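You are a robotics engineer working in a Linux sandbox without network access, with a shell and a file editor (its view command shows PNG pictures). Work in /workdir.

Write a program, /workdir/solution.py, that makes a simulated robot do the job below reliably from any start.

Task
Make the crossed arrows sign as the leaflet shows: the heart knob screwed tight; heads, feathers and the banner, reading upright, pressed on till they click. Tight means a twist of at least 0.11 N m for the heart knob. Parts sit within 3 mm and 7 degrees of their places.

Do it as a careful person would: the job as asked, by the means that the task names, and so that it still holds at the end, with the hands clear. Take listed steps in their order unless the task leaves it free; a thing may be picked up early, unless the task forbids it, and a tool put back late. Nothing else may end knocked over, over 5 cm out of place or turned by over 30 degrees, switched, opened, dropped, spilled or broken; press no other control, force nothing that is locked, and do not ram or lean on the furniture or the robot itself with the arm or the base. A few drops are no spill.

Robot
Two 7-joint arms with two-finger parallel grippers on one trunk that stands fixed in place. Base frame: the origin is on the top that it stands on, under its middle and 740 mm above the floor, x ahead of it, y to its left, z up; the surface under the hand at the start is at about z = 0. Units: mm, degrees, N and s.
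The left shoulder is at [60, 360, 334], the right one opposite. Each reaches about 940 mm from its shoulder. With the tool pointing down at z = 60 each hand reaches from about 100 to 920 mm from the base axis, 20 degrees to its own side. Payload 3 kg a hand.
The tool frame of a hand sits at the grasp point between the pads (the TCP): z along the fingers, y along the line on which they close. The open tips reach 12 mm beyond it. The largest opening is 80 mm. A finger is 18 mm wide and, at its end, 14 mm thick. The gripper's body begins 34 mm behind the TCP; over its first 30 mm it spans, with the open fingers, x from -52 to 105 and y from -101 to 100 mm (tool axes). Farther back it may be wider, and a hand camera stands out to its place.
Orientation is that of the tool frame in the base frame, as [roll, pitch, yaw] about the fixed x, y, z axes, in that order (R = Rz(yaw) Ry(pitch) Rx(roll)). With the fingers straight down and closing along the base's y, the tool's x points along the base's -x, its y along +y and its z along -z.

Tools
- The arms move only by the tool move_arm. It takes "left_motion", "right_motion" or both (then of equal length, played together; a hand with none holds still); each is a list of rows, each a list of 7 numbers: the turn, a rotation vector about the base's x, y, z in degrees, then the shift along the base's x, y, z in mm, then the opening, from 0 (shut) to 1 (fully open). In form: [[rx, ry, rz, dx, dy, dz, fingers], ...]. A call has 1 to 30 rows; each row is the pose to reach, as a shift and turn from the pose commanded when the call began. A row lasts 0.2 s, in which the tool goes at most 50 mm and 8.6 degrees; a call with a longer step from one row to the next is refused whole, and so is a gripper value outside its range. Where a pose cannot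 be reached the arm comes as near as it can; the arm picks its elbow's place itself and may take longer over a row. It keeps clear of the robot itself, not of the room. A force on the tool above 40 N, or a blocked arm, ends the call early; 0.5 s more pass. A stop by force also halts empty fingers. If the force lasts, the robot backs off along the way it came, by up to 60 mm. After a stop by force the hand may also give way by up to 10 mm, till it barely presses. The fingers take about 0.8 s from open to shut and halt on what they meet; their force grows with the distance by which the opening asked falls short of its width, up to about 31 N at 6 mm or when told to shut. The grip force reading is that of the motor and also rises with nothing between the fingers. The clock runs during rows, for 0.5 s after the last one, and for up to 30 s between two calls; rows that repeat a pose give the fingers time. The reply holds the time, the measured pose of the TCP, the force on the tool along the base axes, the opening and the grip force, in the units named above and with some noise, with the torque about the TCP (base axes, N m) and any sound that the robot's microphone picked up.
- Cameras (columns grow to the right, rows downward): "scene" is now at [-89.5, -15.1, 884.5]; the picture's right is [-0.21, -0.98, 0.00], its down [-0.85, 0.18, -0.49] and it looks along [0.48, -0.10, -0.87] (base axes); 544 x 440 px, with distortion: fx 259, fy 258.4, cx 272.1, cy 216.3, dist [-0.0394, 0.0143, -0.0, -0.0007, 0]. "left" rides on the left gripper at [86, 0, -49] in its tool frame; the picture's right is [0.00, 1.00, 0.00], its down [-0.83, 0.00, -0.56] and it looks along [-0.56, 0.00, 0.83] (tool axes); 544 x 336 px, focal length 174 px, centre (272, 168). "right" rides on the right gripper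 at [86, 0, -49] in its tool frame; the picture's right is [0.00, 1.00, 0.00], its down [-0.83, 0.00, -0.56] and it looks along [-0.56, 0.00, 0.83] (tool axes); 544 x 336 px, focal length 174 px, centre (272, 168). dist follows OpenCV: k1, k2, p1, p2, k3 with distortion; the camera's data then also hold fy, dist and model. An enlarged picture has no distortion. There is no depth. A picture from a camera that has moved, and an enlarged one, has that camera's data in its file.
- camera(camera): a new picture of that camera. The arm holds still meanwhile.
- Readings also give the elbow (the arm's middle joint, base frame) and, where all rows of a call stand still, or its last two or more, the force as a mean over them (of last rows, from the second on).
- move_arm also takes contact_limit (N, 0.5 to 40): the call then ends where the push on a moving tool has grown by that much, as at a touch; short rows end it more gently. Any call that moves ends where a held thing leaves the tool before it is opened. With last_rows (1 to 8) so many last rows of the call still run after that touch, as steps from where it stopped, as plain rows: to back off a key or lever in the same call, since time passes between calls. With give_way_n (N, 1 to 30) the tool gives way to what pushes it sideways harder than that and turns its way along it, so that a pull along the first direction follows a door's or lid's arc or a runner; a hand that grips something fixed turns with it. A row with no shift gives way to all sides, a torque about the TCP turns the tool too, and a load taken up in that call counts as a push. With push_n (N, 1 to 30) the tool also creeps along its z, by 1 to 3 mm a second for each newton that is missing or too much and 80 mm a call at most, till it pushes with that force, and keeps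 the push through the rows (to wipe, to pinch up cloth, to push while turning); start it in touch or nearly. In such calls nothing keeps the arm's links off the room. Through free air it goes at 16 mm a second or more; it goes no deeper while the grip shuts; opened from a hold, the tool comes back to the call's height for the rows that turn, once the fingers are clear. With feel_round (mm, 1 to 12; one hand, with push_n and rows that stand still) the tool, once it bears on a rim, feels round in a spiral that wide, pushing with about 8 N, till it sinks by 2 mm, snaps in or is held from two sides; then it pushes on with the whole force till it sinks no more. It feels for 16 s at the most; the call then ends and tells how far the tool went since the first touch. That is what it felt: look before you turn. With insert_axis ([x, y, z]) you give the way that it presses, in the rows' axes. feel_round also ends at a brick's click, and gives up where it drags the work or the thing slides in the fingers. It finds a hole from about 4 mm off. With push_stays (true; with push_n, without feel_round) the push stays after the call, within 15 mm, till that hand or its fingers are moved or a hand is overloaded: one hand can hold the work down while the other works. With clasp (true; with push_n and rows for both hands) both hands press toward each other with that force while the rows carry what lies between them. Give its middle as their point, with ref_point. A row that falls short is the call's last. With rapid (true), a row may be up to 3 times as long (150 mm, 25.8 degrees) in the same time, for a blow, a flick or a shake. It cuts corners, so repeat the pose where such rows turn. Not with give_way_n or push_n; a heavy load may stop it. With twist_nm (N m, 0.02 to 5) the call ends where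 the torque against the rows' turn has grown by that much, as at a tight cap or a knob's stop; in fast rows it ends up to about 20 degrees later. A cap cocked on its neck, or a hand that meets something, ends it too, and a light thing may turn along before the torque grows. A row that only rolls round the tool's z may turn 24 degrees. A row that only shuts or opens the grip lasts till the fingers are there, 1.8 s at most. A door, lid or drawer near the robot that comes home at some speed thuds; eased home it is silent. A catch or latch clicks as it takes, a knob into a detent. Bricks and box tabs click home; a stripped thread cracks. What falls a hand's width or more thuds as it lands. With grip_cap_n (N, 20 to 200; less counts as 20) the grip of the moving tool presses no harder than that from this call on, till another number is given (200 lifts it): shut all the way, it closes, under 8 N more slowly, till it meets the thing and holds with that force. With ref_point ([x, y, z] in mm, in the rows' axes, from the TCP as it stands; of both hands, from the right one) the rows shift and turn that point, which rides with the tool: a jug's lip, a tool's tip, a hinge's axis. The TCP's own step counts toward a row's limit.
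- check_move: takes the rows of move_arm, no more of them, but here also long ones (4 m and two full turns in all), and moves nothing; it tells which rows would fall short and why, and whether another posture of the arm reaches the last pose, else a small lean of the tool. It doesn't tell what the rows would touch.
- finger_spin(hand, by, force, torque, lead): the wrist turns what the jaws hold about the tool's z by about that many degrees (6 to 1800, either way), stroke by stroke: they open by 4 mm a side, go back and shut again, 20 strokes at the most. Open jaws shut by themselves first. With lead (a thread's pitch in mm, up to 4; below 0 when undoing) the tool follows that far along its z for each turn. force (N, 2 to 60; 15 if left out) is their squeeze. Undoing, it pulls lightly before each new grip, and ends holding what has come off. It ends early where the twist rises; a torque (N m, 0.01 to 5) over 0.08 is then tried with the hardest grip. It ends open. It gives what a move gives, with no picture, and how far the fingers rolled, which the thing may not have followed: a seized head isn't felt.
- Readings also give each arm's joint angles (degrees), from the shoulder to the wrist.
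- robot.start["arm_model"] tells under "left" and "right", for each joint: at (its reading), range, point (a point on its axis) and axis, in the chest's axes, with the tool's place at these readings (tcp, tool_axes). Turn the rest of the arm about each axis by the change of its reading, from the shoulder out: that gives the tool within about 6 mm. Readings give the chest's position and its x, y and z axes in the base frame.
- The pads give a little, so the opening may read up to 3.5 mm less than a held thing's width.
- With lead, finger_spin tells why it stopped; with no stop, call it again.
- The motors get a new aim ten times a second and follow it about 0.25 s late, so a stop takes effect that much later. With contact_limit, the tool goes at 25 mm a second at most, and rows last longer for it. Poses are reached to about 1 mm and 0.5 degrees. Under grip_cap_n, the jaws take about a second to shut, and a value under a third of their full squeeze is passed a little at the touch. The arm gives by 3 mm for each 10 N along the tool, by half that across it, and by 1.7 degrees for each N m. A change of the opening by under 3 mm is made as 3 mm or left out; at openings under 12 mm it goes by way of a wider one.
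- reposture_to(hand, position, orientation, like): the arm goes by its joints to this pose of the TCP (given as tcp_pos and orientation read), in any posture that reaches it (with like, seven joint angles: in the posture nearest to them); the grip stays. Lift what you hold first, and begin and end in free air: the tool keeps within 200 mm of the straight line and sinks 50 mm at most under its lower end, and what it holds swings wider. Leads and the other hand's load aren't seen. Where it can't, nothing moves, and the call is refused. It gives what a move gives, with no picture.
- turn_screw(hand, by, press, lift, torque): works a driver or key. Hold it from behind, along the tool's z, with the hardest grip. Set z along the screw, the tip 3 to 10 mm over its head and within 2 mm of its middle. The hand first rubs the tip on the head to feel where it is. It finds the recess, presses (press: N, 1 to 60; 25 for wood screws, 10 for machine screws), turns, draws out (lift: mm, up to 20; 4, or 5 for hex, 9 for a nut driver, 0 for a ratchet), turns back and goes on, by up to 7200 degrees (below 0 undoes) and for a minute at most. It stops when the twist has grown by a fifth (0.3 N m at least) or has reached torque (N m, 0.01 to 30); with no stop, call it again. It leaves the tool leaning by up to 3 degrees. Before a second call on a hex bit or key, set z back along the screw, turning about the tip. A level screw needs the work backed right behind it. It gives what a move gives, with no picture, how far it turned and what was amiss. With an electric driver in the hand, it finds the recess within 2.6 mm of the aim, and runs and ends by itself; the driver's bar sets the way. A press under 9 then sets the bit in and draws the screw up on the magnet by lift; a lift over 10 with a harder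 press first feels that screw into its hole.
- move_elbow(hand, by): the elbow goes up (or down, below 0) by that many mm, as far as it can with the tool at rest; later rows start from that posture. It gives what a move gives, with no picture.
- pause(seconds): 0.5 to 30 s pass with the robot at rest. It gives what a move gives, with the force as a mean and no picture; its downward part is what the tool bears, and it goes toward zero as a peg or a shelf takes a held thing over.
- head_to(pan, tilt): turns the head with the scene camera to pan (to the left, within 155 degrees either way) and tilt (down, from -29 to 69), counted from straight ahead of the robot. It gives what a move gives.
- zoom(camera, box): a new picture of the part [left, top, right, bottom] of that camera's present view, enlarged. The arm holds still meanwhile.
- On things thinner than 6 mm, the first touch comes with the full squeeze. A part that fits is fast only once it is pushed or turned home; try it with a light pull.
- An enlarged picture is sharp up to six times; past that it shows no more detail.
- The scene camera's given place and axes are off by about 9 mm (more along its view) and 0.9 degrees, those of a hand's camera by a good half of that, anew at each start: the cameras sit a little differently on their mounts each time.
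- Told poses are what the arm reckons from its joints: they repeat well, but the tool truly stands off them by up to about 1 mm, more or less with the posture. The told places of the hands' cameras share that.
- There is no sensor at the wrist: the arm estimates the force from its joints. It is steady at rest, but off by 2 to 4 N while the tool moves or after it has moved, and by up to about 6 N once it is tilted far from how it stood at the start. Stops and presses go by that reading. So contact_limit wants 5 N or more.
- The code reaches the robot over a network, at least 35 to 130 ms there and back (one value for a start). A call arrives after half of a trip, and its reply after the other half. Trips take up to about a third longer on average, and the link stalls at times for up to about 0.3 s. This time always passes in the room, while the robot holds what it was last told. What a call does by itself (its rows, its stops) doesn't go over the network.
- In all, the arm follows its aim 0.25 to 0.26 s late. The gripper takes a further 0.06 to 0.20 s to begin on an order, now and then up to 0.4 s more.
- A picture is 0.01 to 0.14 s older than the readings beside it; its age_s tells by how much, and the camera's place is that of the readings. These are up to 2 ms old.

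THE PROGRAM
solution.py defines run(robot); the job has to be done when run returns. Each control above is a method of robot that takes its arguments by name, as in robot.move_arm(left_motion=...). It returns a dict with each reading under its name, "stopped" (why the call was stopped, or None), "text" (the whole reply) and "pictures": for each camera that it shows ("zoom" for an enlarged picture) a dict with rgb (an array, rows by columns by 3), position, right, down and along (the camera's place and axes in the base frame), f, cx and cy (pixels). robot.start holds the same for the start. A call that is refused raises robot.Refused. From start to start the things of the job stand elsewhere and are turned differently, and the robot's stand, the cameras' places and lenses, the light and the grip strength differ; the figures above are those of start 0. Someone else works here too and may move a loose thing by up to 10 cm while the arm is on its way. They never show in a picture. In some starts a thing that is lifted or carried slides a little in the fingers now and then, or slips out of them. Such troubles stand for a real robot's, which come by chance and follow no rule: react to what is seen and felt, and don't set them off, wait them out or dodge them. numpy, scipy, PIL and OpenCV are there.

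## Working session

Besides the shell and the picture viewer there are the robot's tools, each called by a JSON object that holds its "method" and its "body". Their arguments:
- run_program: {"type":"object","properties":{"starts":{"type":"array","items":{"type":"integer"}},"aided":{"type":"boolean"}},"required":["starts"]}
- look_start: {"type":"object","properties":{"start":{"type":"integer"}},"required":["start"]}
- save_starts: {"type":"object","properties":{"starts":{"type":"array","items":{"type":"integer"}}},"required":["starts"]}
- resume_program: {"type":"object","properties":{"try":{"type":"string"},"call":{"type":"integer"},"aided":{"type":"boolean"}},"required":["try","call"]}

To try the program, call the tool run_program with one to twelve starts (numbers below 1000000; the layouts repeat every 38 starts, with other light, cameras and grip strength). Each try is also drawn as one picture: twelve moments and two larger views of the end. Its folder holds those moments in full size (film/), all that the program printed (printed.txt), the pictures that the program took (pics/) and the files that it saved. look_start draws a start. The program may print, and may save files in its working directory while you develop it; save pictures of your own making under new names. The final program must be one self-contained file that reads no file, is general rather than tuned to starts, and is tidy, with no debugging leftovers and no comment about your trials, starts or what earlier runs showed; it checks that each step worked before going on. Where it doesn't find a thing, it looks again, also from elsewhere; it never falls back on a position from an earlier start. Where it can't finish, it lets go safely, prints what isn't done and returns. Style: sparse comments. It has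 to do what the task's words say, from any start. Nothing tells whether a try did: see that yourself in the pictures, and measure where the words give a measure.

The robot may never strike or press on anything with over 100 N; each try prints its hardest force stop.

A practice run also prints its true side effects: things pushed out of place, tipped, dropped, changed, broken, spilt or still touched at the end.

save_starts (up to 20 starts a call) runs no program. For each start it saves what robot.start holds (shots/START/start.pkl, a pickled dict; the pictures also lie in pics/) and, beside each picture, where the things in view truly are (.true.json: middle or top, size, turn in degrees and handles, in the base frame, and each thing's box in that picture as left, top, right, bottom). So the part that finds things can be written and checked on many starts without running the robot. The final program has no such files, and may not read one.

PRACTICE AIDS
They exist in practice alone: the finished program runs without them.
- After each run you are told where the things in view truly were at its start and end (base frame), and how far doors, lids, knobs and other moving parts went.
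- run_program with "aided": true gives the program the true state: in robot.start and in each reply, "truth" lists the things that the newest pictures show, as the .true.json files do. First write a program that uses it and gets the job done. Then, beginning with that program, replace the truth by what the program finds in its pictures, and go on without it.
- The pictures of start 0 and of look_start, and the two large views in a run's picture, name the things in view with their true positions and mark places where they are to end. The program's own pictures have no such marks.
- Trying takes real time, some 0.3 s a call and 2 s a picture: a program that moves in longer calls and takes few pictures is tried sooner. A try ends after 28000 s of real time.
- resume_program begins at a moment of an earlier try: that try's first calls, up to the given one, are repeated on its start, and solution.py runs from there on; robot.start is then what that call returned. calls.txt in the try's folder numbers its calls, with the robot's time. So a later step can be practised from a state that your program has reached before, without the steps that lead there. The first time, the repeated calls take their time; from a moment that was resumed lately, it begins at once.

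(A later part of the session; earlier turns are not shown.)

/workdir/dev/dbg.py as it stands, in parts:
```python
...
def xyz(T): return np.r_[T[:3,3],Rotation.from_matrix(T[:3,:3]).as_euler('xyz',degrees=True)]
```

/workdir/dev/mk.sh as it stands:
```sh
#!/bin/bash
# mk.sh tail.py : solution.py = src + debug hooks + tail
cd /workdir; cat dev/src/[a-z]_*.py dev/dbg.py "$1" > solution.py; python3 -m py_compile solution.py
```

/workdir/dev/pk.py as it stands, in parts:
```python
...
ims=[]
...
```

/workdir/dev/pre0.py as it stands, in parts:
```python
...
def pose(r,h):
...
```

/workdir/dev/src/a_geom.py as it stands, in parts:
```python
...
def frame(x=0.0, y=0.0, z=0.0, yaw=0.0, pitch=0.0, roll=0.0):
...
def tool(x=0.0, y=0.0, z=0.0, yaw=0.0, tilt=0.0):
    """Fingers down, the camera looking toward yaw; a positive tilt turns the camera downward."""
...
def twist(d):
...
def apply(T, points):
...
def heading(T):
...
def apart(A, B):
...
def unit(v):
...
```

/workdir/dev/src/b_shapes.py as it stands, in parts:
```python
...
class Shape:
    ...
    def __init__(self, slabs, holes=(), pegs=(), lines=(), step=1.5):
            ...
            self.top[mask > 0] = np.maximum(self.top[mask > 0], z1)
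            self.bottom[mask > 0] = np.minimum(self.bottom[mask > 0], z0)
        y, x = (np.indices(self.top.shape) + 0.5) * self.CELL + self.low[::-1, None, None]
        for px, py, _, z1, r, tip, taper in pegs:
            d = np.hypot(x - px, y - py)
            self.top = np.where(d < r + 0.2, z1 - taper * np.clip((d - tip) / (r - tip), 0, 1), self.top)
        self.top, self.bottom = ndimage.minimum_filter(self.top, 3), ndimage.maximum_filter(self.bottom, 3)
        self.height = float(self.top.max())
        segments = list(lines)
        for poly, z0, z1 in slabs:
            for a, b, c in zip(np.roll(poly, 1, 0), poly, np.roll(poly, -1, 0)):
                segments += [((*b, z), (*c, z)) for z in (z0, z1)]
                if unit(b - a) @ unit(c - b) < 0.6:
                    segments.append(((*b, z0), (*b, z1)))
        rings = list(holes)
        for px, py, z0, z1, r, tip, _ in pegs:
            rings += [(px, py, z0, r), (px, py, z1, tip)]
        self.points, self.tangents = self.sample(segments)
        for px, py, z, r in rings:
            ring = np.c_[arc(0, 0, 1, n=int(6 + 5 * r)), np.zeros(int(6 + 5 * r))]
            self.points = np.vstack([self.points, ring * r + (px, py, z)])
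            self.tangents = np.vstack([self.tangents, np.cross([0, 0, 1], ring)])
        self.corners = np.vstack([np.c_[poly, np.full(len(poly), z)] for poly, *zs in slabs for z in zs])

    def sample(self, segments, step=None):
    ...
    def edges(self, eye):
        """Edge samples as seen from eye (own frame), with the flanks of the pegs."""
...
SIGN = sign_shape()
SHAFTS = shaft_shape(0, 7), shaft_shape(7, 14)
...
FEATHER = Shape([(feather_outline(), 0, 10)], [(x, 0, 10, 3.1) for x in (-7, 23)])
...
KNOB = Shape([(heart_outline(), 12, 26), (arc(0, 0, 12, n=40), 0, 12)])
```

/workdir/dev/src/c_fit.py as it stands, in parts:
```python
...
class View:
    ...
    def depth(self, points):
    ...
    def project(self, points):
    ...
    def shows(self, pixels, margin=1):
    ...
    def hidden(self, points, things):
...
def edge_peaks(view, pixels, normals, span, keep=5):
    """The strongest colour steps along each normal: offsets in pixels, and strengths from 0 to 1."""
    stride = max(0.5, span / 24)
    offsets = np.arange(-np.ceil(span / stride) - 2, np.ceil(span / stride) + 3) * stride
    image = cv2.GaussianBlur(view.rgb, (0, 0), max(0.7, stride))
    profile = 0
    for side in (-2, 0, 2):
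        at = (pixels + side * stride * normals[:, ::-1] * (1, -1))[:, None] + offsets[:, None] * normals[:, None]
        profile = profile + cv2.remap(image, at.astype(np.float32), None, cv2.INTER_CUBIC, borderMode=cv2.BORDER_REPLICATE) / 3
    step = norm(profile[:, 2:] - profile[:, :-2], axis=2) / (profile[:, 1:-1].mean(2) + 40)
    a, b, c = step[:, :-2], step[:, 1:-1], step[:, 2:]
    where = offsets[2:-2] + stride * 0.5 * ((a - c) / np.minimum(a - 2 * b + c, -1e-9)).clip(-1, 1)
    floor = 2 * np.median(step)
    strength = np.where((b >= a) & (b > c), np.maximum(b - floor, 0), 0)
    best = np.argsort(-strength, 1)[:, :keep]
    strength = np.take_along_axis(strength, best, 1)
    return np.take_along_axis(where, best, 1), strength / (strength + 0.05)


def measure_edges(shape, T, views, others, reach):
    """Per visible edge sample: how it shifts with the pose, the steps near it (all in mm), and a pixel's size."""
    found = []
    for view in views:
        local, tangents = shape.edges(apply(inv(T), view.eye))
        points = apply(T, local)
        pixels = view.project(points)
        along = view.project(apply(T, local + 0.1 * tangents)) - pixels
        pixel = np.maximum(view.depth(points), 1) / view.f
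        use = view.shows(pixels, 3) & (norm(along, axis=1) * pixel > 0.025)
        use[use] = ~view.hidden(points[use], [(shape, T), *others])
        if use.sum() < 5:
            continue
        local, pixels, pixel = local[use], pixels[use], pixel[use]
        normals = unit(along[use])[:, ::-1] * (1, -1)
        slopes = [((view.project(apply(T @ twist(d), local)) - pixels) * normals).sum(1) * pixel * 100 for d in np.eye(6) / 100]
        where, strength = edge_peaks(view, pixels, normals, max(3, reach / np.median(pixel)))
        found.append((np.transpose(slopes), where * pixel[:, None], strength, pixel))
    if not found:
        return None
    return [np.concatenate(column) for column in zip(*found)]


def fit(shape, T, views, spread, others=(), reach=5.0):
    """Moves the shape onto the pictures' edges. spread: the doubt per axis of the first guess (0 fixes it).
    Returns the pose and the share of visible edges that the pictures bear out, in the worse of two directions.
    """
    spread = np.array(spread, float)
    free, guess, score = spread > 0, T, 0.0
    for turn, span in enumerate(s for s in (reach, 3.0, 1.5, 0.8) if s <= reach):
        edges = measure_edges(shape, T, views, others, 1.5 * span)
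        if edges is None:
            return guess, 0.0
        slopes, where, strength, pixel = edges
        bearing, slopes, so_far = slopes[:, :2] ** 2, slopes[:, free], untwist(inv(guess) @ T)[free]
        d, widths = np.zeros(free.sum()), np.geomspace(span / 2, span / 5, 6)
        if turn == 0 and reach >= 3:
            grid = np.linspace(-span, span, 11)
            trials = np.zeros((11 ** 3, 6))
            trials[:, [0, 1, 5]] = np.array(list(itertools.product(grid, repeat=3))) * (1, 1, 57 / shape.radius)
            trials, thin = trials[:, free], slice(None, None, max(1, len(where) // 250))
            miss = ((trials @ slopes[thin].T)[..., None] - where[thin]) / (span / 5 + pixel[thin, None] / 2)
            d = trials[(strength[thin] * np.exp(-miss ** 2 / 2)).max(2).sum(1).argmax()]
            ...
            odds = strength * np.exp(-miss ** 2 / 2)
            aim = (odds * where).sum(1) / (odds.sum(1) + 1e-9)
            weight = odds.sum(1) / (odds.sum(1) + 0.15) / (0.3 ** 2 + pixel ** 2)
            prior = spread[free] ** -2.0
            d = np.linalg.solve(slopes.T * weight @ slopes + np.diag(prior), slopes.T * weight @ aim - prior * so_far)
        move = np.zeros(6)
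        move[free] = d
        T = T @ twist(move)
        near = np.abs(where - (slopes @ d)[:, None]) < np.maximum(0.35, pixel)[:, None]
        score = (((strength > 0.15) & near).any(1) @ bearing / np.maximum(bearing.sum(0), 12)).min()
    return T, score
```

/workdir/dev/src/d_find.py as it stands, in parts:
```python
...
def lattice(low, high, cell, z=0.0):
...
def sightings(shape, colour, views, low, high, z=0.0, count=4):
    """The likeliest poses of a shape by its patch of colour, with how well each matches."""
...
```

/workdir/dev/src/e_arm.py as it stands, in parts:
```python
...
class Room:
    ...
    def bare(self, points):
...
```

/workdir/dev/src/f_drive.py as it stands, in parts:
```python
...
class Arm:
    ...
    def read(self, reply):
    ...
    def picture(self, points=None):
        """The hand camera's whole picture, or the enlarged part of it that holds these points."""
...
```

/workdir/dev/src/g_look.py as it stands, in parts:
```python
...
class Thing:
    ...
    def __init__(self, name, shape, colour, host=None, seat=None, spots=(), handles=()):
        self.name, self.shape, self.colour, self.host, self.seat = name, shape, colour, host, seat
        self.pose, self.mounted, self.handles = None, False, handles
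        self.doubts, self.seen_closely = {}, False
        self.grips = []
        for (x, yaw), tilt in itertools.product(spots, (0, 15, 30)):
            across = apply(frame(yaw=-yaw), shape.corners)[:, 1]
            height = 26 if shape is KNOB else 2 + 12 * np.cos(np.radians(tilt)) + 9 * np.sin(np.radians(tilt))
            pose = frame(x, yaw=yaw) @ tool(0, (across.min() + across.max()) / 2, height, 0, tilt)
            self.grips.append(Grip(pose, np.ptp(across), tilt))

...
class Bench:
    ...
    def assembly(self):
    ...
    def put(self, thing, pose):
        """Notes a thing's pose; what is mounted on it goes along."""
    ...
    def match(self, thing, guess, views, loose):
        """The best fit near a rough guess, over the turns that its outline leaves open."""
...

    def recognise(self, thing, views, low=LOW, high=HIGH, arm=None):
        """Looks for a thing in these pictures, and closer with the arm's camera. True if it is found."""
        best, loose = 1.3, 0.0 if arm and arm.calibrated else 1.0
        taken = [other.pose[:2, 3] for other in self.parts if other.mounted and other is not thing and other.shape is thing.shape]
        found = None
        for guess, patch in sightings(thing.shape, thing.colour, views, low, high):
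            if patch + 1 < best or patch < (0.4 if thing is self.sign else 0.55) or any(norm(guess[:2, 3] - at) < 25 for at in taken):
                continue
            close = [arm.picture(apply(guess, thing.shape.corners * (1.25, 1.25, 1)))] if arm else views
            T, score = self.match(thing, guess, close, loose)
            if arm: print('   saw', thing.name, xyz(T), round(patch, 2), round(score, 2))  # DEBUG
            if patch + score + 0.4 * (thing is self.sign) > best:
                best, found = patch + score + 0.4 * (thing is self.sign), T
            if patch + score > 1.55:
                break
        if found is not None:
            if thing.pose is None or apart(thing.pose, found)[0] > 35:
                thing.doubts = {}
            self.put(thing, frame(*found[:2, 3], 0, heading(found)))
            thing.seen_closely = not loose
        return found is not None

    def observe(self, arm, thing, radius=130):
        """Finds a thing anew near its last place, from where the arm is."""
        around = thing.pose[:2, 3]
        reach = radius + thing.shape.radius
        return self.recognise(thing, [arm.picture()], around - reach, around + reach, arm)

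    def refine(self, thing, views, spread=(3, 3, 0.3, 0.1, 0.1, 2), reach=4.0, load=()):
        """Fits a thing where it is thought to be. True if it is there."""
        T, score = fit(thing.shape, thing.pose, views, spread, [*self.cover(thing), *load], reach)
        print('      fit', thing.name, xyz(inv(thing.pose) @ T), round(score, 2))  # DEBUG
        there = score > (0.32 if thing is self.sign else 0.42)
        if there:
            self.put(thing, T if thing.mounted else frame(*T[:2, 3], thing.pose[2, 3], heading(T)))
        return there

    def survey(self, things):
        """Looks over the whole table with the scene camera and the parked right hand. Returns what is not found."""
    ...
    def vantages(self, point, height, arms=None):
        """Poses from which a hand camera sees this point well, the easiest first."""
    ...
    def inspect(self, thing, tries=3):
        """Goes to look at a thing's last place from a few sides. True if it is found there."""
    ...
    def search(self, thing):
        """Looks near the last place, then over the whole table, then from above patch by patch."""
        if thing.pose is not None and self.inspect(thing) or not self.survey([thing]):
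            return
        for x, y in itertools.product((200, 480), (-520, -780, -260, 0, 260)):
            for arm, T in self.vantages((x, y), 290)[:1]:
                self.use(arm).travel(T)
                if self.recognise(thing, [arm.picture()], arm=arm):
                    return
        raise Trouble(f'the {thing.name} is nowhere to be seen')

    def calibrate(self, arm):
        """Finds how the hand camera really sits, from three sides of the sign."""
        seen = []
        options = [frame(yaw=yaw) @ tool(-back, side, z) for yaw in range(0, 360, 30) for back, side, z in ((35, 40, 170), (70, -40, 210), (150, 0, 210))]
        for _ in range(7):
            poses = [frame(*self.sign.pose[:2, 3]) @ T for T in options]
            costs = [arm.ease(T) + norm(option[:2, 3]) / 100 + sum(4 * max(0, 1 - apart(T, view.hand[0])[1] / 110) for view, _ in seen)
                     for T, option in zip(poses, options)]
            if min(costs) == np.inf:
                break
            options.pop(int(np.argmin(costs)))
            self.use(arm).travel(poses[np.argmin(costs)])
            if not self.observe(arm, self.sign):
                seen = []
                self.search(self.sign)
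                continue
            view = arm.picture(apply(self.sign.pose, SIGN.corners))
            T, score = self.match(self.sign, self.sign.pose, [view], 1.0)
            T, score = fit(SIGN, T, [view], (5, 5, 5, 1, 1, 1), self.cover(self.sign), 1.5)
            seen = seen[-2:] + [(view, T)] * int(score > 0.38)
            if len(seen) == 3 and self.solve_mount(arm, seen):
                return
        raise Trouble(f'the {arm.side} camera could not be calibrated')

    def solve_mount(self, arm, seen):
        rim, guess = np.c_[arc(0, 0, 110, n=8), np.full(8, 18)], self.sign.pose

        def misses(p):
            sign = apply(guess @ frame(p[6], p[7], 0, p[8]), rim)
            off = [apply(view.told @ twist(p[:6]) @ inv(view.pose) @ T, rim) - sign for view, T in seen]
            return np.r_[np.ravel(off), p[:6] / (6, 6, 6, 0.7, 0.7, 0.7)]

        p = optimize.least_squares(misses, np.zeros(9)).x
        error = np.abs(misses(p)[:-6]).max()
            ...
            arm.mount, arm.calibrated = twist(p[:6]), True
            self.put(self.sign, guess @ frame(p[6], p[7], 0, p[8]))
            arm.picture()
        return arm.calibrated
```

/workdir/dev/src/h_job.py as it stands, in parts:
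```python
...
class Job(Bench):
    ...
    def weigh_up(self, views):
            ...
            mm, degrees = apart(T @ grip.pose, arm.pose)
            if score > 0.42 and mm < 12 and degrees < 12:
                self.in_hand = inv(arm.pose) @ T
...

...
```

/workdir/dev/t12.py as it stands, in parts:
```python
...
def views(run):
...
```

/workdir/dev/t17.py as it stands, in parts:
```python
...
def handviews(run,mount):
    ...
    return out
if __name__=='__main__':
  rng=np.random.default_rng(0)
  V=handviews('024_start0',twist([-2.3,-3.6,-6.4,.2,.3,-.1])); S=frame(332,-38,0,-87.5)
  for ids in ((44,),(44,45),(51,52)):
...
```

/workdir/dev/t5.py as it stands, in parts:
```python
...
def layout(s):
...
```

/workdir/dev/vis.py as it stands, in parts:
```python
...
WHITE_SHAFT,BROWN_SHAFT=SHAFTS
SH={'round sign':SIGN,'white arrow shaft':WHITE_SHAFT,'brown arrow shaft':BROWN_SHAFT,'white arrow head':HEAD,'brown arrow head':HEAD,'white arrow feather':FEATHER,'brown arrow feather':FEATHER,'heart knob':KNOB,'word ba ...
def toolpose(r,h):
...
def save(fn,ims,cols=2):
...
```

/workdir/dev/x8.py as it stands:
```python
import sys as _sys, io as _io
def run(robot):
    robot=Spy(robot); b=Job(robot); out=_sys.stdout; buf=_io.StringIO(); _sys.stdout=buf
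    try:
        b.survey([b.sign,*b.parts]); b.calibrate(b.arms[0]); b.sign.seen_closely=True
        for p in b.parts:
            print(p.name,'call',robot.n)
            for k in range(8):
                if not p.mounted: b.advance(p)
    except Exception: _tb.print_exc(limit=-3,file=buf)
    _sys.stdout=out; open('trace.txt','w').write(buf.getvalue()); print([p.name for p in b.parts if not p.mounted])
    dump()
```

```bash
cd /workdir; cat runs/025_start0/trace.txt; python3 dev/pk.py 025_start0;  python3 dev/pk.py 025_start0 3 1 -6 -5 -4 -3 -2 -1
```

```text
   saw brown feather [ 332.8 -421.6    2.2    0.3   -0.9 -159.8] 0.67 0.25
   saw sign [324.5 -39.1  -2.5  -0.4   0.2 -87.8] 1.0 0.5
   saw sign [338.9 -37.3  -2.6   0.1  -0.3 -87.8] 0.99 0.61
   saw sign [331.  -30.3  -3.1   0.2   0.2 -87.8] 0.99 0.57
   mount right [-2.4 -3.6 -6.4  0.2  0.3 -0.1] 0.33
white shaft call 28
   saw white shaft [ 290.7  139.9    0.     0.     0.  -165.7] 0.79 0.75
      fit white shaft [-0.   0.2  0.1 -0.   0.   0. ] 0.79
   grip white shaft right 6 15.5 [-0.4  0.   0.4 -0.   0.2  0.1] [0.  0.4 1.5]
      fit sign [-4.8 -4.6 -0.2 -0.  -0.  -0.2] 0.07
   saw sign [279.8 -35.6   0.    0.    0.  -87.7] 0.62 0.69
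      fit sign [-0.3 -0.  -0.3 -0.1 -0.1 -0. ] 0.76
      held [-0.3  0.5  0.2 -0.2  0.2  0.1] 0.78
      fit sign [-0.1  0.  -0.2 -0.1 -0.1  0. ] 0.67
    off [ 0.3 -0.1 19.1 -0.1  0.2  0.1]
      held [-0.2  0.2  0.3 -0.4 -0.2  0.1] 0.74
      fit sign [-0.2  0.3 -0.2  0.  -0.1  0. ] 0.49
    off [-0.5 -0.3  0.9 -0.3 -0.2  0.1]
    short 0.45 [-2.  -1.   6.2] [ 0.5 -0.1  0.  -0.  -0.  -0.1]
    push [-0.5 -0.7  5.2] [ 0.6 -0.1  0.2 -0.  -0.  -0.1] {} , tilt: [-14.9, 62.1]
      fit sign [ 0.4  0.  -0.1 -0.2 -0.2 -0.1] 0.66
      fit white shaft [-0.3 -0.   1.4 -1.2  0.4 -0. ] 0.76
brown shaft call 75
   saw brown shaft [ 331.8 -218.1    0.     0.     0.     1.7] 0.64 0.47
Traceback (most recent call last):
  File "solution.py", line 1451, in run
    if not p.mounted: b.advance(p)
                      ~~~~~~~~~^^^
  File "solution.py", line 1391, in advance
    return self.search(part)
           ~~~~~~~~~~~^^^^^^
  File "solution.py", line 1048, in search
    raise Trouble(f'the {thing.name} is nowhere to be seen')
<run_path>.Trouble: the brown shaft is nowhere to be seen
[4, 5, 6, 7, 8, 9, 10, 11, 12, 13, 14, 17, 18, 19, 21, 22, 23, 25, 26, 27, 28, 30, 31, 34, 45, 47, 48, 51, 52, 53, 59, 60, 74, 75, 79, 80, 81, 82, 83, 84, 85, 86, 87, 88, 90, 92, 94, 96, 98, 101, 103, 105, 106, 108, 110]
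```

View /workdir/dev/v.png

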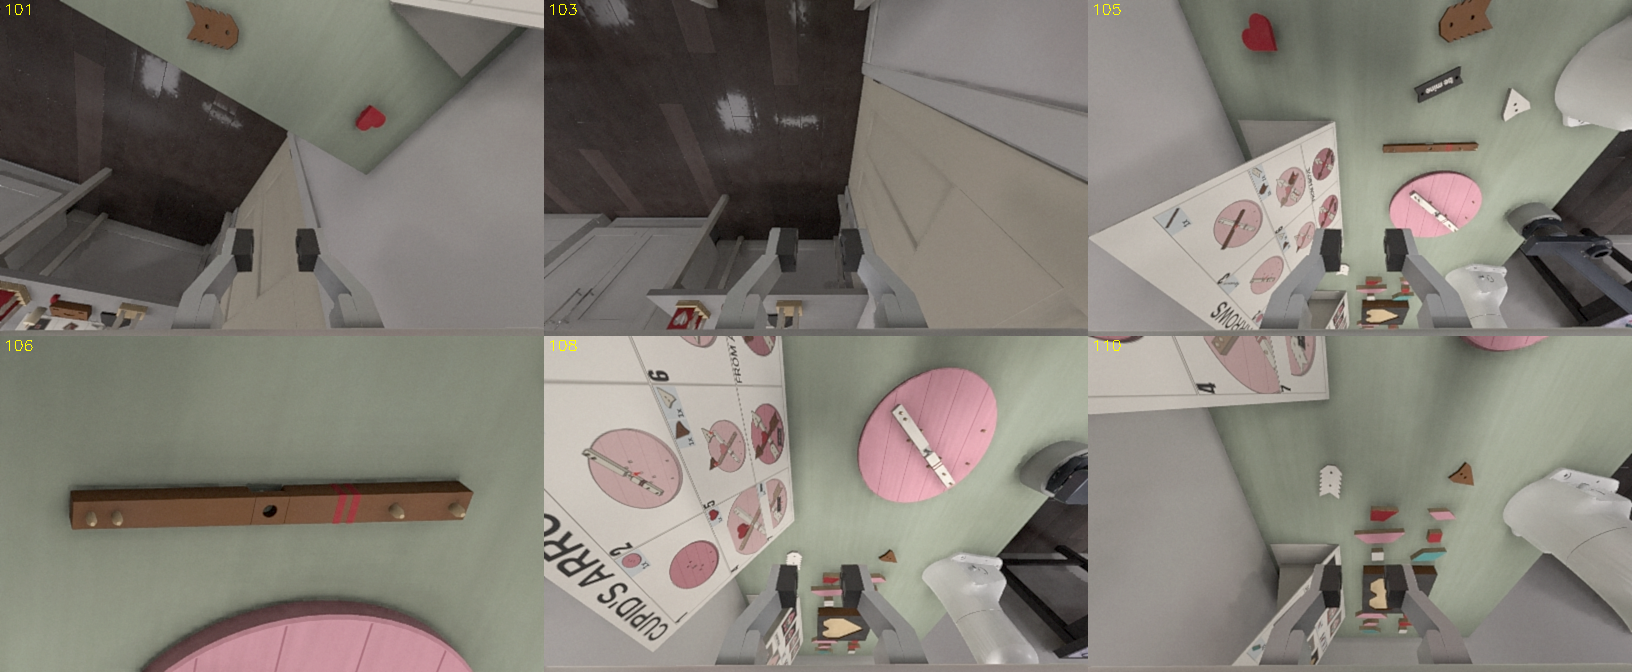

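```bash
cd /workdir; python3 - <<'E'
p='dev/src/b_shapes.py'; s=open(p).read()
s=s.replace('''        segments = list(lines)
''','''        segments = []
''')
s=s.replace('''        self.points, self.tangents = self.sample(segments)
''','''        self.points, self.tangents = self.sample([*segments, *lines])
        self.slab_edges = len(self.sample(segments)[0])
''')
open(p,'w').write(s)
p='dev/src/c_fit.py'; s=open(p).read()
s=s.replace('''    """Per visible edge sample: how it shifts with the pose, the steps near it (all in mm), and a pixel's size."""''','''    """Per visible edge sample: how it shifts with the pose, the steps near it and a pixel's size (all in mm).

    Also whether it is sure to show, which a crease between two faces of one colour is not.
    """''')
s=s.replace('''        local, pixels, pixel = local[use], pixels[use], pixel[use]
''','''        ray = points[use] - view.eye
        aside = unit(np.cross(ray, tangents[use] @ T[:3, :3].T)) * np.maximum(0.7, pixel[use, None])
        behind = [view.hidden(view.eye + 1.5 * (ray + side * aside), [(shape, T)]) for side in (1, -1)]
        sure = (np.flatnonzero(use) >= shape.slab_edges) | ~(behind[0] & behind[1])
        local, pixels, pixel = local[use], pixels[use], pixel[use]
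''')
s=s.replace("where * pixel[:, None], strength, pixel))","where * pixel[:, None], strength, pixel, sure))")
s=s.replace("        slopes, where, strength, pixel = edges\n","        slopes, where, strength, pixel, sure = edges\n")
s=s.replace("bearing, slopes, so_far = slopes[:, :2] ** 2,","bearing, slopes, so_far = slopes[:, :2] ** 2 * sure[:, None],")
open(p,'w').write(s)
E
python3 dev/t17.py; python3 dev/t16.py
```

```text
(44,) [331.61 -37.72  -0.35  -0.1   -0.12 -87.57] 0.5683751648212916
[0.05 0.06 0.06 0.07 0.07 0.08 0.09 0.09 0.1  0.11 0.11 0.13 0.15 0.15 0.15 0.58 0.59 0.59 0.59 0.59 0.59 0.59 0.6  0.61]
turn [0.59 0.6  0.31 0.24 0.48]
(44, 45) [331.59 -37.71  -0.37  -0.12  -0.13 -87.59] 0.5643676307875429
[0.04 0.05 0.06 0.06 0.07 0.08 0.08 0.08 0.08 0.09 0.09 0.09 0.1  0.1  0.13 0.3  0.32 0.57 0.57 0.58 0.58 0.59 0.59 0.59]
turn [0.58 0.58 0.2  0.19 0.44]
(51, 52) [331.72 -38.01  -0.09  -0.09  -0.07 -87.52] 0.4719783790955899
[0.03 0.04 0.04 0.05 0.05 0.07 0.07 0.07 0.09 0.09 0.1  0.11 0.12 0.13 0.13 0.16 0.18 0.22 0.24 0.47 0.48 0.48 0.48 0.48]
turn [0.47 0.47 0.23 0.21 0.36]
2 sig *13,0:0.89/0.82 | sha *13,0:0.85/0.71 0.53/0.17 0.51/0.30 | sha *17,0:0.84/0.52 0.66/0.10 0.63/0.10 | kno 0.83/0.63 0.67/0.49 | hea 0.74/0.27 0.60/0.31 0.60/0.32 0.53/0.22 | hea *12,0:0.79/0.89 | fea *13,1:0.98/0.59 0.57/0.25 0.56/0.27 0.52/0.12 | fea | ban
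3 sig *8,0:0.78/0.72 | sha *10,0:0.87/0.82 0.71/0.16 0.60/0.27 0.52/0.37 | sha | kno 0.82/0.65 0.70/0.51 0.63/0.56 0.63/0.63 | hea 0.72/0.25 0.56/0.34 0.54/0.28 0.54/0.39 | hea *8,0:0.83/0.94 | fea *6,0:0.86/0.80 0.61/0.29 0.55/0.14 0.52/0.26 | fea | ban 0.60/0.33 0.58/0.21
7 sig *2,0:0.65/0.66 | sha *11,1:0.85/0.79 0.55/0.13 0.54/0.22 0.53/0.37 | sha | kno *27,155:0.95/0.56 0.83/0.64 0.65/0.65 | hea 0.73/0.30 0.61/0.30 0.55/0.24 0.53/0.25 | hea *6,0:0.83/0.79 0.55/0.21 | fea *0,1:0.95/0.61 0.57/0.27 0.56/0.15 | fea 0.55/0.15 | ban *29,2:0.75/0.34 0.57/0.42 0.56/0.24 0.56/0.28
18 sig *20,0:0.99/0.37 | sha *21,0:0.86/0.56 0.52/0.17 0.51/0.32 | sha *23,0:0.87/0.84 | kno *22,1:0.98/0.78 0.82/0.48 | hea *21,0:0.97/0.57 0.60/0.28 0.60/0.25 | hea *29,0:0.96/0.93 0.60/0.20 | fea *25,0:0.99/0.70 0.58/0.20 0.56/0.22 0.54/0.18 | fea *23,0:0.92/0.64 0.57/0.22 | ban *26,0:0.80/0.89
20 sig *10,0:0.91/0.78 | sha 0.56/0.15 *22,0:0.54/0.31 0.53/0.28 0.52/0.18 | sha | kno *12,0:0.99/0.81 0.83/0.64 0.64/0.64 | hea 0.73/0.20 0.61/0.26 0.55/0.25 0.52/0.41 | hea *10,0:0.81/0.90 0.56/0.27 | fea *11,0:0.98/0.55 0.60/0.26 0.57/0.25 0.51/0.30 | fea | ban 0.53/0.29
27 sig *11,0:0.99/0.87 | sha *9,0:0.88/0.80 0.55/0.19 0.54/0.22 0.52/0.16 | sha *5,0:0.79/0.55 | kno *8,0:1.00/0.99 0.81/0.50 0.64/0.55 | hea 0.83/0.19 0.61/0.34 0.57/0.24 0.52/0.34 | hea 0.79/0.37 *8,0:0.76/0.98 | fea *9,0:0.96/0.63 0.57/0.21 0.57/0.18 0.56/0.13 | fea *5,1:0.70/0.45 | ban *4,0:0.82/0.97
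30 sig *3,0:0.90/0.74 | sha *7,0:0.88/0.84 0.56/0.16 0.51/0.26 0.50/0.20 | sha *6,0:0.90/0.65 0.60/0.10 | kno 0.80/0.69 0.61/0.53 | hea 0.70/0.19 0.59/0.17 0.53/0.26 0.51/0.32 | hea *2,0:0.74/0.88 | fea *2,0:0.98/0.76 0.61/0.27 0.56/0.17 0.53/0.32 | fea | ban *5,0:0.80/0.96
32 sig *15,0:0.98/0.55 | sha *11,0:0.90/0.86 0.74/0.31 0.74/0.31 0.55/0.22 | sha *10,0:0.84/0.68 | kno *15,0:0.98/0.92 0.80/0.46 0.63/0.59 | hea *21,0:0.95/0.53 0.60/0.44 0.57/0.29 0.51/0.19 | hea *13,0:0.92/0.94 0.75/0.35 | fea *16,0:0.94/0.68 0.59/0.25 0.58/0.24 0.56/0.22 | fea *16,0:0.72/0.64 0.53/0.21 | ban *12,0:0.82/0.98
```

```bash
cd /workdir; cat > dev/t18.py <<'E'
from t17 import *
def marks(view,shape,T,others=(),up=2):
    im=cv2.resize((255*(view.rgb.clip(0,255)/255)**.75).astype(np.uint8),None,fx=up,fy=up,interpolation=cv2.INTER_CUBIC)
    local,tang=shape.edges(apply(inv(T),view.eye)); P=apply(T,local); u=view.project(P)
    along=view.project(apply(T,local+.1*tang))-u; pixel=np.maximum(view.depth(P),1)/view.f
    use=view.shows(u,3)&(norm(along,axis=1)*pixel>.025); use[use]=~view.hidden(P[use],[(shape,T),*others])
    sl,where,st,px,sure=measure_edges(shape,T,[view],others,1.2)
    ok=((st>.15)&(np.abs(where)<np.maximum(.35,px)[:,None])).any(1)
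    for (x,y),o,s in zip((u[use]+.5)*up-.5,ok,sure): cv2.circle(im,(int(x*16),int(y*16)),26,(0,255,0) if o and s else (255,0,0) if s else (0,120,255),-1,cv2.LINE_AA,4)
    return im
if __name__=='__main__':
  V=handviews('024_start0',twist([-2.3,-3.6,-6.4,.2,.3,-.1])); v=[V[51],V[52]]; L=[(SHAFTS[0],v[0].hand[0]@inv(frame(-20)@tool(0,0,14)))]
  T,s=fit(SIGN,frame(332,-38,0,-87.5),v,(3,3,.3,.1,.1,2),L,4); ims=[marks(x,SIGN,T,L,1.5) for x in v]
  V=handviews('025_start0',twist([-2.3,-3.6,-6.4,.2,.3,-.1]))
  T,s=fit(SHAFTS[1],frame(332,-218,0,2),[V[106]],(3,3,0,0,0,2)); print(s); ims.append(marks(V[106],SHAFTS[1],T,(),1.5))
  V=views('018_start27'); t=layout(27)['brown arrow feather']; v=V['right'][0]
  T,s=fit(FEATHER,frame(*t['centre'][:2],0,t['yaw']),V['scene'][1:],(10,10,4,1,1,10),reach=7); print(s)
  for x in V['scene'][1:]:
    if x.shows(x.project(T[:3,3])): c=np.int32(x.project(T[:3,3])*5); ims.append(marks(x,FEATHER,T,(),5)[max(0,c[1]-250):c[1]+250,max(0,c[0]-400):c[0]+400]); break
  save('dev/v.png',ims,2)
E
python3 dev/t18.py
```

```text
0.5521416582977277
0.7286961063010535
```

View /workdir/dev/v.png

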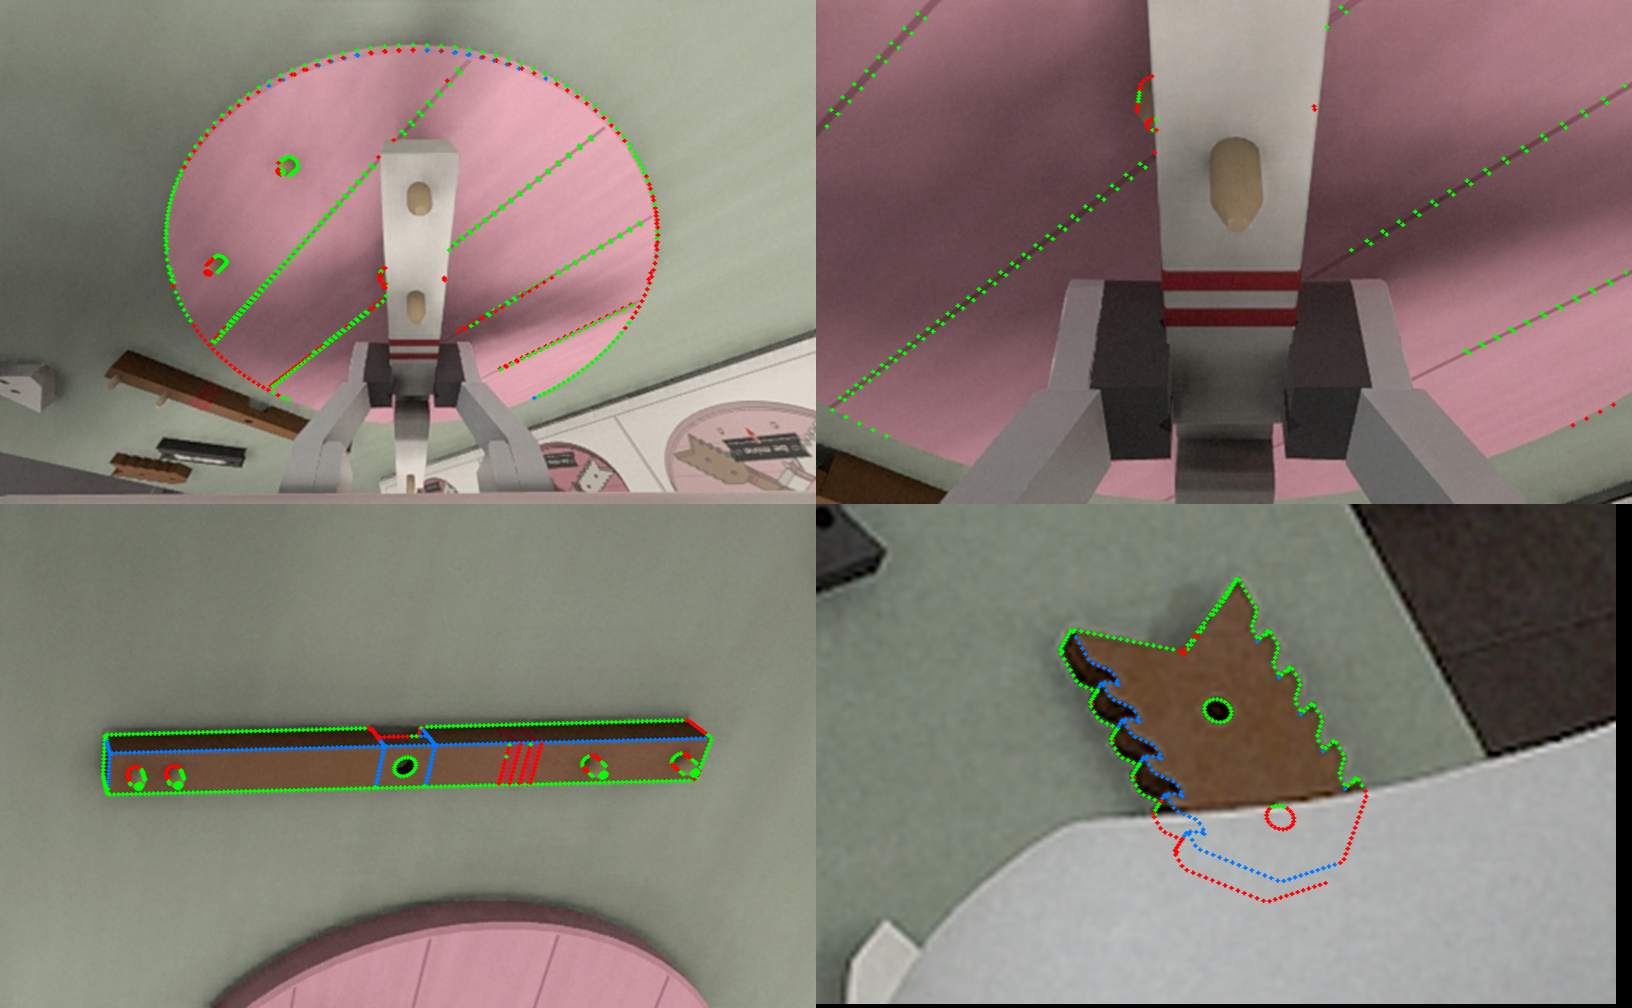

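```bash
cd /workdir; python3 - <<'E'
p='dev/src/c_fit.py'; s=open(p).read()
s=s.replace("floor = 2 * np.median(step)","floor = 2.5 * np.percentile(step, 15)")
s=s.replace("< np.maximum(0.35, pixel)[:, None]\n        score","< np.maximum(0.55, 1.1 * pixel)[:, None]\n        score")
open(p,'w').write(s)
E
sed -i 's/np.maximum(.35,px)/np.maximum(.55,1.1*px)/' dev/t18.py
python3 dev/t18.py; python3 dev/t17.py; python3 dev/t16.py
```

```text
0.9073873655760583
0.8153362841815034
(44,) [331.6  -37.9   -0.59  -0.12  -0.06 -87.62] 0.7896744726074489
[0.12 0.14 0.16 0.16 0.16 0.16 0.16 0.17 0.17 0.18 0.19 0.19 0.19 0.2  0.21 0.21 0.24 0.38 0.62 0.77 0.78 0.79 0.8  0.81]
turn [0.78 0.44 0.39 0.34 0.65]
(44, 45) [331.63 -37.81  -0.53  -0.14  -0.04 -87.59] 0.7800331613747747
[0.14 0.15 0.16 0.17 0.17 0.18 0.18 0.18 0.19 0.19 0.2  0.21 0.22 0.22 0.24 0.25 0.25 0.45 0.47 0.74 0.75 0.77 0.78 0.8 ]
turn [0.81 0.36 0.38 0.32 0.61]
(51, 52) [331.74 -38.06  -0.18  -0.1   -0.07 -87.55] 0.6567749589390357
[0.14 0.15 0.18 0.18 0.19 0.19 0.2  0.2  0.2  0.21 0.21 0.21 0.21 0.23 0.23 0.23 0.28 0.3  0.32 0.36 0.37 0.38 0.67 0.69]
turn [0.66 0.43 0.36 0.36 0.49]
2 sig *14,0:0.89/0.95 | sha *13,0:0.85/0.89 0.53/0.38 0.51/0.47 | sha *17,0:0.84/0.91 0.66/0.27 0.63/0.27 | kno 0.83/0.60 0.67/0.53 | hea 0.74/0.41 0.60/0.41 0.60/0.37 0.53/0.27 | hea *12,0:0.79/1.00 | fea *12,1:0.98/0.85 0.57/0.30 0.56/0.35 0.52/0.26 | fea | ban
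3 sig *8,0:0.78/0.79 | sha *10,0:0.87/0.93 0.71/0.40 0.60/0.36 0.52/0.43 | sha | kno 0.82/0.72 0.70/0.66 0.63/0.74 0.63/0.68 | hea 0.72/0.43 0.56/0.41 0.54/0.32 0.54/0.48 | hea *9,0:0.83/0.97 | fea *6,0:0.86/0.94 0.61/0.36 0.55/0.26 0.52/0.42 | fea | ban 0.60/0.48 0.58/0.33
7 sig *3,0:0.65/0.72 | sha *2,0:0.85/0.93 0.55/0.29 0.54/0.34 0.53/0.42 | sha | kno *19,0:0.95/0.96 0.83/0.70 0.65/0.67 | hea 0.73/0.42 0.61/0.39 0.55/0.32 0.53/0.33 | hea *6,0:0.83/0.88 0.55/0.36 | fea *0,1:0.95/0.92 0.57/0.34 0.56/0.26 | fea 0.55/0.29 | ban *27,0:0.75/0.43 0.57/0.49 0.56/0.36 0.56/0.39
18 sig *20,0:0.99/0.96 | sha *20,0:0.86/0.74 0.52/0.38 0.51/0.50 | sha *24,0:0.87/0.97 | kno *23,0:0.98/0.93 0.82/0.59 | hea *22,0:0.97/0.95 0.60/0.45 0.60/0.41 | hea *29,0:0.96/0.99 0.60/0.35 | fea *24,0:0.99/0.92 0.58/0.37 0.56/0.27 0.54/0.23 | fea *23,1:0.92/0.96 0.57/0.31 | ban *26,0:0.80/0.96
20 sig *10,0:0.91/0.85 | sha 0.56/0.28 *17,0:0.54/0.48 0.53/0.39 0.52/0.32 | sha | kno *12,0:0.99/0.97 0.83/0.69 0.64/0.70 | hea 0.73/0.39 0.61/0.49 0.55/0.34 0.52/0.53 | hea *10,0:0.81/0.94 0.56/0.36 | fea *11,0:0.98/0.82 0.60/0.32 0.57/0.31 0.51/0.43 | fea | ban 0.53/0.37
27 sig *10,0:0.99/0.98 | sha *9,0:0.88/0.91 0.55/0.36 0.54/0.41 0.52/0.38 | sha *5,0:0.79/0.94 | kno *8,0:1.00/1.00 0.81/0.63 0.64/0.64 | hea 0.83/0.43 0.61/0.48 0.57/0.44 0.52/0.47 | hea 0.79/0.44 *8,0:0.76/1.00 | fea *10,0:0.96/0.82 0.57/0.38 0.57/0.24 0.56/0.39 | fea *5,0:0.70/0.57 | ban *4,0:0.82/0.99
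30 sig *2,0:0.90/0.84 | sha *5,0:0.88/0.93 0.56/0.32 0.51/0.50 0.50/0.40 | sha *6,0:0.90/0.92 0.60/0.25 | kno 0.80/0.69 0.61/0.54 | hea 0.70/0.37 0.59/0.40 0.53/0.28 0.51/0.42 | hea *2,0:0.74/0.94 | fea *1,0:0.98/0.94 0.61/0.33 0.56/0.28 0.53/0.41 | fea | ban *5,0:0.80/0.99
32 sig *15,0:0.98/0.79 | sha *14,0:0.90/0.76 0.74/0.30 0.74/0.29 0.55/0.40 | sha *10,0:0.84/0.93 | kno *15,0:0.98/0.97 0.80/0.67 0.63/0.62 | hea *20,0:0.95/0.80 0.60/0.51 0.57/0.48 0.51/0.20 | hea *13,0:0.92/1.00 0.75/0.42 | fea *15,0:0.94/0.87 0.59/0.31 0.58/0.31 0.56/0.32 | fea *16,0:0.72/0.64 0.53/0.34 | ban *12,0:0.82/1.00
```

```bash
cd /workdir; python3 - <<'E'
p='dev/src/g_look.py'; s=open(p).read()
a=s.index('    def recognise'); b=s.index('    def observe')
s=s[:a]+'''    def recognise(self, thing, views, low=LOW, high=HIGH, arm=None):
        """Looks for a thing in these pictures, and closer with the arm's camera. True if it is found."""
        best, found = {SIGN: 1.15, KNOB: 1.62}.get(thing.shape, 1.33), None
        loose = 0.0 if arm and arm.calibrated else 1.0
        taken = [other.pose[:2, 3] for other in self.assembly() if other is not thing and other.shape is thing.shape]
        for guess, patch in sightings(thing.shape, thing.colour, views, low, high):
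            if patch + 1 < best or any(norm(guess[:2, 3] - at) < 25 for at in taken + thing.decoys * (arm is None)):
                continue
            close = [arm.picture(apply(guess, thing.shape.corners * (1.25, 1.25, 1)))] if arm else views
            T, score = self.match(thing, guess, close, loose)
            if arm: print('   saw', thing.name, xyz(T), round(patch, 2), round(score, 2))  # DEBUG
            if patch + score > best and score > 0.55:
                best, found = patch + score, T
                if best > 1.6:
                    break
        if found is not None:
            if thing.pose is None or apart(thing.pose, found)[0] > 35:
                thing.doubts = {}
            self.put(thing, frame(*found[:2, 3], 0, heading(found)))
            thing.seen_closely = not loose
        return found is not None

'''+s[b:]
s=s.replace("self.doubts, self.seen_closely = {}, False","self.doubts, self.decoys, self.seen_closely = {}, [], False")
s=s.replace("there = score > (0.32 if thing is self.sign else 0.42)","there = score > (0.48 if thing is self.sign else 0.55)")
s=s.replace("int(score > 0.38)","int(score > 0.55)")
s=s.replace('''        if thing.pose is not None and self.inspect(thing) or not self.survey([thing]):
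            return
        for x, y in itertools.product((200, 480), (-520, -780, -260, 0, 260)):
            for arm, T in self.vantages((x, y), 290)[:1]:
''','''        if thing.pose is not None:
            if self.inspect(thing):
                return
            thing.decoys.append(thing.pose[:2, 3])
        if not self.survey([thing]):
            return
        for x, y in itertools.product((200, 480), (-260, -520, -780, 0, 260)):
            over_table = self.room.bare(lattice((x - 150, y - 150), (x + 150, y + 150), 10)).mean() > 0.1
            for arm, T in self.vantages((x, y), 290)[:int(over_table)]:
''')
s=s.replace('''            self.put(self.sign, guess @ frame(p[6], p[7], 0, p[8]))
''','''            self.put(self.sign, guess @ frame(p[6], p[7], 0, p[8]))
            self.sign.seen_closely = True
''')
open(p,'w').write(s)
p='dev/src/h_job.py'; s=open(p).read()
s=s.replace("if score > 0.42 and mm < 12","if score > 0.55 and mm < 12")
open(p,'w').write(s)
E
dev/mk.sh dev/x8.py
```

```text
(no output)
```

{"method": "run_program", "body": {"starts": [0]}}

```text
start 0: the program ran to its end; ended at 440 s after 253 calls; force stops 0; side effects: none; picture: runs/026_start0/film.png
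truly, at the start (base frame, mm): round sign middle [332.0, -38.0, 21.0], turned -87.0 degrees; white arrow shaft middle [290.0, 140.0, 12.0], turned -166.0 degrees; brown arrow shaft middle [332.0, -218.0, 12.0], turned 2.0 degrees; white arrow head middle [196.0, -312.0, 5.0], turned -54.0 degrees; white arrow feather middle [543.0, 300.0, 5.0], turned -99.0 degrees; brown arrow head middle [256.0, 288.0, 5.0], turned 144.0 degrees; brown arrow feather middle [325.0, -429.0, 5.0], turned 17.0 degrees; heart knob middle [628.0, -403.0, 13.0], turned -134.0 degrees; word banner middle [343.0, -339.0, 5.0], turned 26.0 degrees; leaflet middle [628.0, -63.0, 133.0], turned -90.0 degrees; light switch rocker middle [734.0, -500.0, 453.0], turned to 7.0 degrees (shut -7.0, open 7.0)
truly, at the end (base frame, mm): round sign middle [331.0, -39.0, 21.0], turned -87.0 degrees; white arrow shaft middle [331.0, -39.0, 29.0], turned -42.0 degrees; brown arrow shaft middle [331.0, -39.0, 29.0], turned 49.0 degrees; white arrow head middle [196.0, -312.0, 5.0], turned -54.0 degrees; white arrow feather middle [543.0, 300.0, 5.0], turned -99.0 degrees; brown arrow head middle [256.0, 288.0, 5.0], turned 144.0 degrees; brown arrow feather middle [325.0, -429.0, 5.0], turned 17.0 degrees; heart knob middle [329.0, -39.0, 45.0], turned -73.0 degrees; word banner middle [343.0, -339.0, 5.0], turned 26.0 degrees; pink long wedge block middle [428.0, 456.0, 9.0], turned 4.0 degrees; red short wedge block middle [421.0, 383.0, 9.0], turned -3.0 degrees; white square block middle [428.0, 527.0, 9.0], turned -176.0 degrees; red square block middle [283.0, 454.0, 9.0], turned -178.0 degrees; pink slim slant block middle [283.0, 381.0, 9.0], turned 4.0 degrees; teal wide slant block middle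 [283.0, 527.0, 9.0], turned -176.0 degrees
truly, parts that move: light switch rocker turns from -7 (shut) to 7 (open) degrees: 7 at the start, 7 to 7 on the way, 7 at the end
['white head', 'brown head', 'white feather', 'brown feather', 'banner']
```

```bash
cd /workdir; sed -n '/brown shaft call/,$p' runs/026_start0/trace.txt | cut -c1-170
```

```text
brown shaft call 62
   saw brown shaft [ 331.2 -218.2    0.     0.     0.     1.8] 0.76 0.98
      fit brown shaft [-0.1  0.1  0.1 -0.   0.1  0.1] 0.98
   grip brown shaft right 18 15.5 [-0.4 -0.4  0.6  0.2  0.  -0.3] [ 1.6 -1.4  0.4]
      fit sign [ 0.8 -0.1 -0.3 -0.  -0.1  0.1] 0.9
      held [ 0.   0.1  0.3 -0.5 -0.1 -0.2] 0.96
      fit sign [ 0.1 -0.  -0.1 -0.  -0.1 -0. ] 0.91
    off [ 1.   1.1 19.3 -0.5 -0.2 -0.2]
      held [ 0.3  0.1  0.7 -1.   0.1 -0.2] 0.99
      fit sign [-0.3  0.2 -0.  -0.  -0.1 -0. ] 0.9
    off [ 0.4  0.3  0.3 -0.5  0.2 -0.2]
    short 0.49 [-0.3 -1.1  1. ] [-0.1  0.4  0.   0.2  0.1 -0.1]
    push [-1.3 -2.2  8.2] [-0.3  0.4  0.2  0.3  0.1  0. ] {} , tilt: [-15.0, 62.1]
      fit sign [-0.1 -0.1 -0.4  0.  -0.1  0. ] 0.93
      fit brown shaft [-0.   0.   0.7 -0.8  0.9  0.1] 0.94
heart knob call 102
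   saw heart knob [ 628.4 -405.4    0.     0.     0.  -134.1] 0.96 1.0
   saw heart knob [ 628.2 -405.3    0.     0.     0.  -134.1] 0.99 1.0
      fit heart knob [-0.3  0.2 -0.6 -0.1 -0.1 -0.2] 0.98
   grip heart knob right 3 42.5 [-1.  -0.3 -0.1 -0.3  0.2 -0.2] [0.6 0.5 1.7]
      fit sign [ 0.7  0.6  0.3 -0.  -0.1 -0.1] 0.89
      held [-0.2 -0.3 -1.2 -0.1 -0.2 -0. ] 1.0
      fit sign [-0.1 -0.   0.3 -0.  -0.1  0. ] 0.89
    off [-0.9  0.3 17.6 -0.2 -0.2 -0.1]
      held [ 0.3 -0.2 -0.9 -0.2 -0.3  0.1] 1.0
      fit sign [-0.   0.   0.3 -0.  -0.1  0. ] 0.91
    off [-0.1  0.   0.2 -0.5  0.1  0.2]
    short 0.99 [-1.1 -1.3  4.1] [ 0.5 -0.7 -0.5  0.   0.1 -0.1]
    turn 180 [   0.3    0.7   38.1   -0.1    0.  -138. ] [-0.   0.1  0. ] 
      fit heart knob [ 0.5 -0.  -1.1  0.   0.   1.4] 1.0
    turn 180 [ 0.6  0.8 37.7 -0.  -0.3 43.9] [-0.3  0.   0.1] 
      fit heart knob [-0.2  0.2 -1.1 -0.1 -0.   0.2] 1.0
    turn 180 [  -0.3    0.1   36.9   -0.1   -0.1 -136.4] [-0.   0.  -0.1] 
      fit heart knob [ 0.2 -0.5 -1.1  0.   0.   0.6] 1.0
    turn 180 [ 0.6 -0.2 36.7 -0.2 -0.1 44. ] [-0.2 -0.1  0. ] 
      fit heart knob [-0.6 -0.2 -1.9 -0.1 -0.   0.8] 1.0
    turn 180 [  -0.9   -0.1   37.     0.1    0.1 -135.5] [ 0.  -0.1 -0. ] 
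      fit heart knob [ 0.3  0.3 -2.   0.   0.   0.9] 0.98
    turn 180 [ 0.2 -0.2 36.5 -0.2 -0.4 45.5] [-0.   0.1  0.1] 
      fit heart knob [-0.1  0.2 -2.1 -0.1 -0.   0.3] 1.0
    turn 180 [  -0.5   -0.3   35.5    0.1    0.  -134.1] [-0.1  0.2  0. ] 
      fit heart knob [ 0.8 -0.1 -1.4  0.   0.   0.1] 0.98
    turn 180 [-1.  -0.3 35.4 -0.1 -0.  46. ] [-0.1  0.  -0.1] 
      fit heart knob [-0.2 -0.5 -2.1 -0.1 -0.   0.4] 0.98
    turn 180 [  -0.1   -0.4   34.9    0.1    0.1 -133.6] [ 0.   0.2 -0. ] 
      fit heart knob [ 0.2  0.  -2.1  0.   0.   0.3] 1.0
    turn 180 [-0.  -0.2 34.4  0.1 -0.1 46.6] [-0.2  0.3  0.1] 
      fit heart knob [-0.1 -0.4 -1.9 -0.1 -0.   0.6] 1.0
    turn 180 [   0.4   -0.7   33.1    0.1    0.2 -133.2] [ 0.2  0.3 -0.1] 
      fit heart knob [ 0.7 -0.2 -1.1  0.   0.   0.6] 1.0
    turn 180 [-1.6 -0.6 32.9  0.1 -0.1 47. ] [-0.2  0.1  0.2] 
      fit heart knob [-0.5  0.1 -1.5 -0.1 -0.   0.5] 1.0
    turn 180 [-0.4 -0.6 33.7  0.1  0.  23.1] [0.1 0.7 0.1] stopped in row 5 (right hand): the torqu
    twist [0.8 0.7 0.4 0.3] [-1.1 -0.2 32.4  0.5  0.4 11.8]
      fit heart knob [ 0.5 -0.6 -2.   0.  -0.1  2.7] 0.97
    knob [-0.5 -0.7 30.4  0.5  0.3 14.5]
white head call 239
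   saw white head [ 195.1 -309.8    0.     0.     0.   -54.3] 0.93 0.74
Traceback (most recent call last):
  File "solution.py", line 1465, in run
    if not p.mounted: b.advance(p)
                      ~~~~~~~~~^^^
  File "solution.py", line 1413, in advance
    raise Trouble('drag needed')
<run_path>.Trouble: drag needed
```

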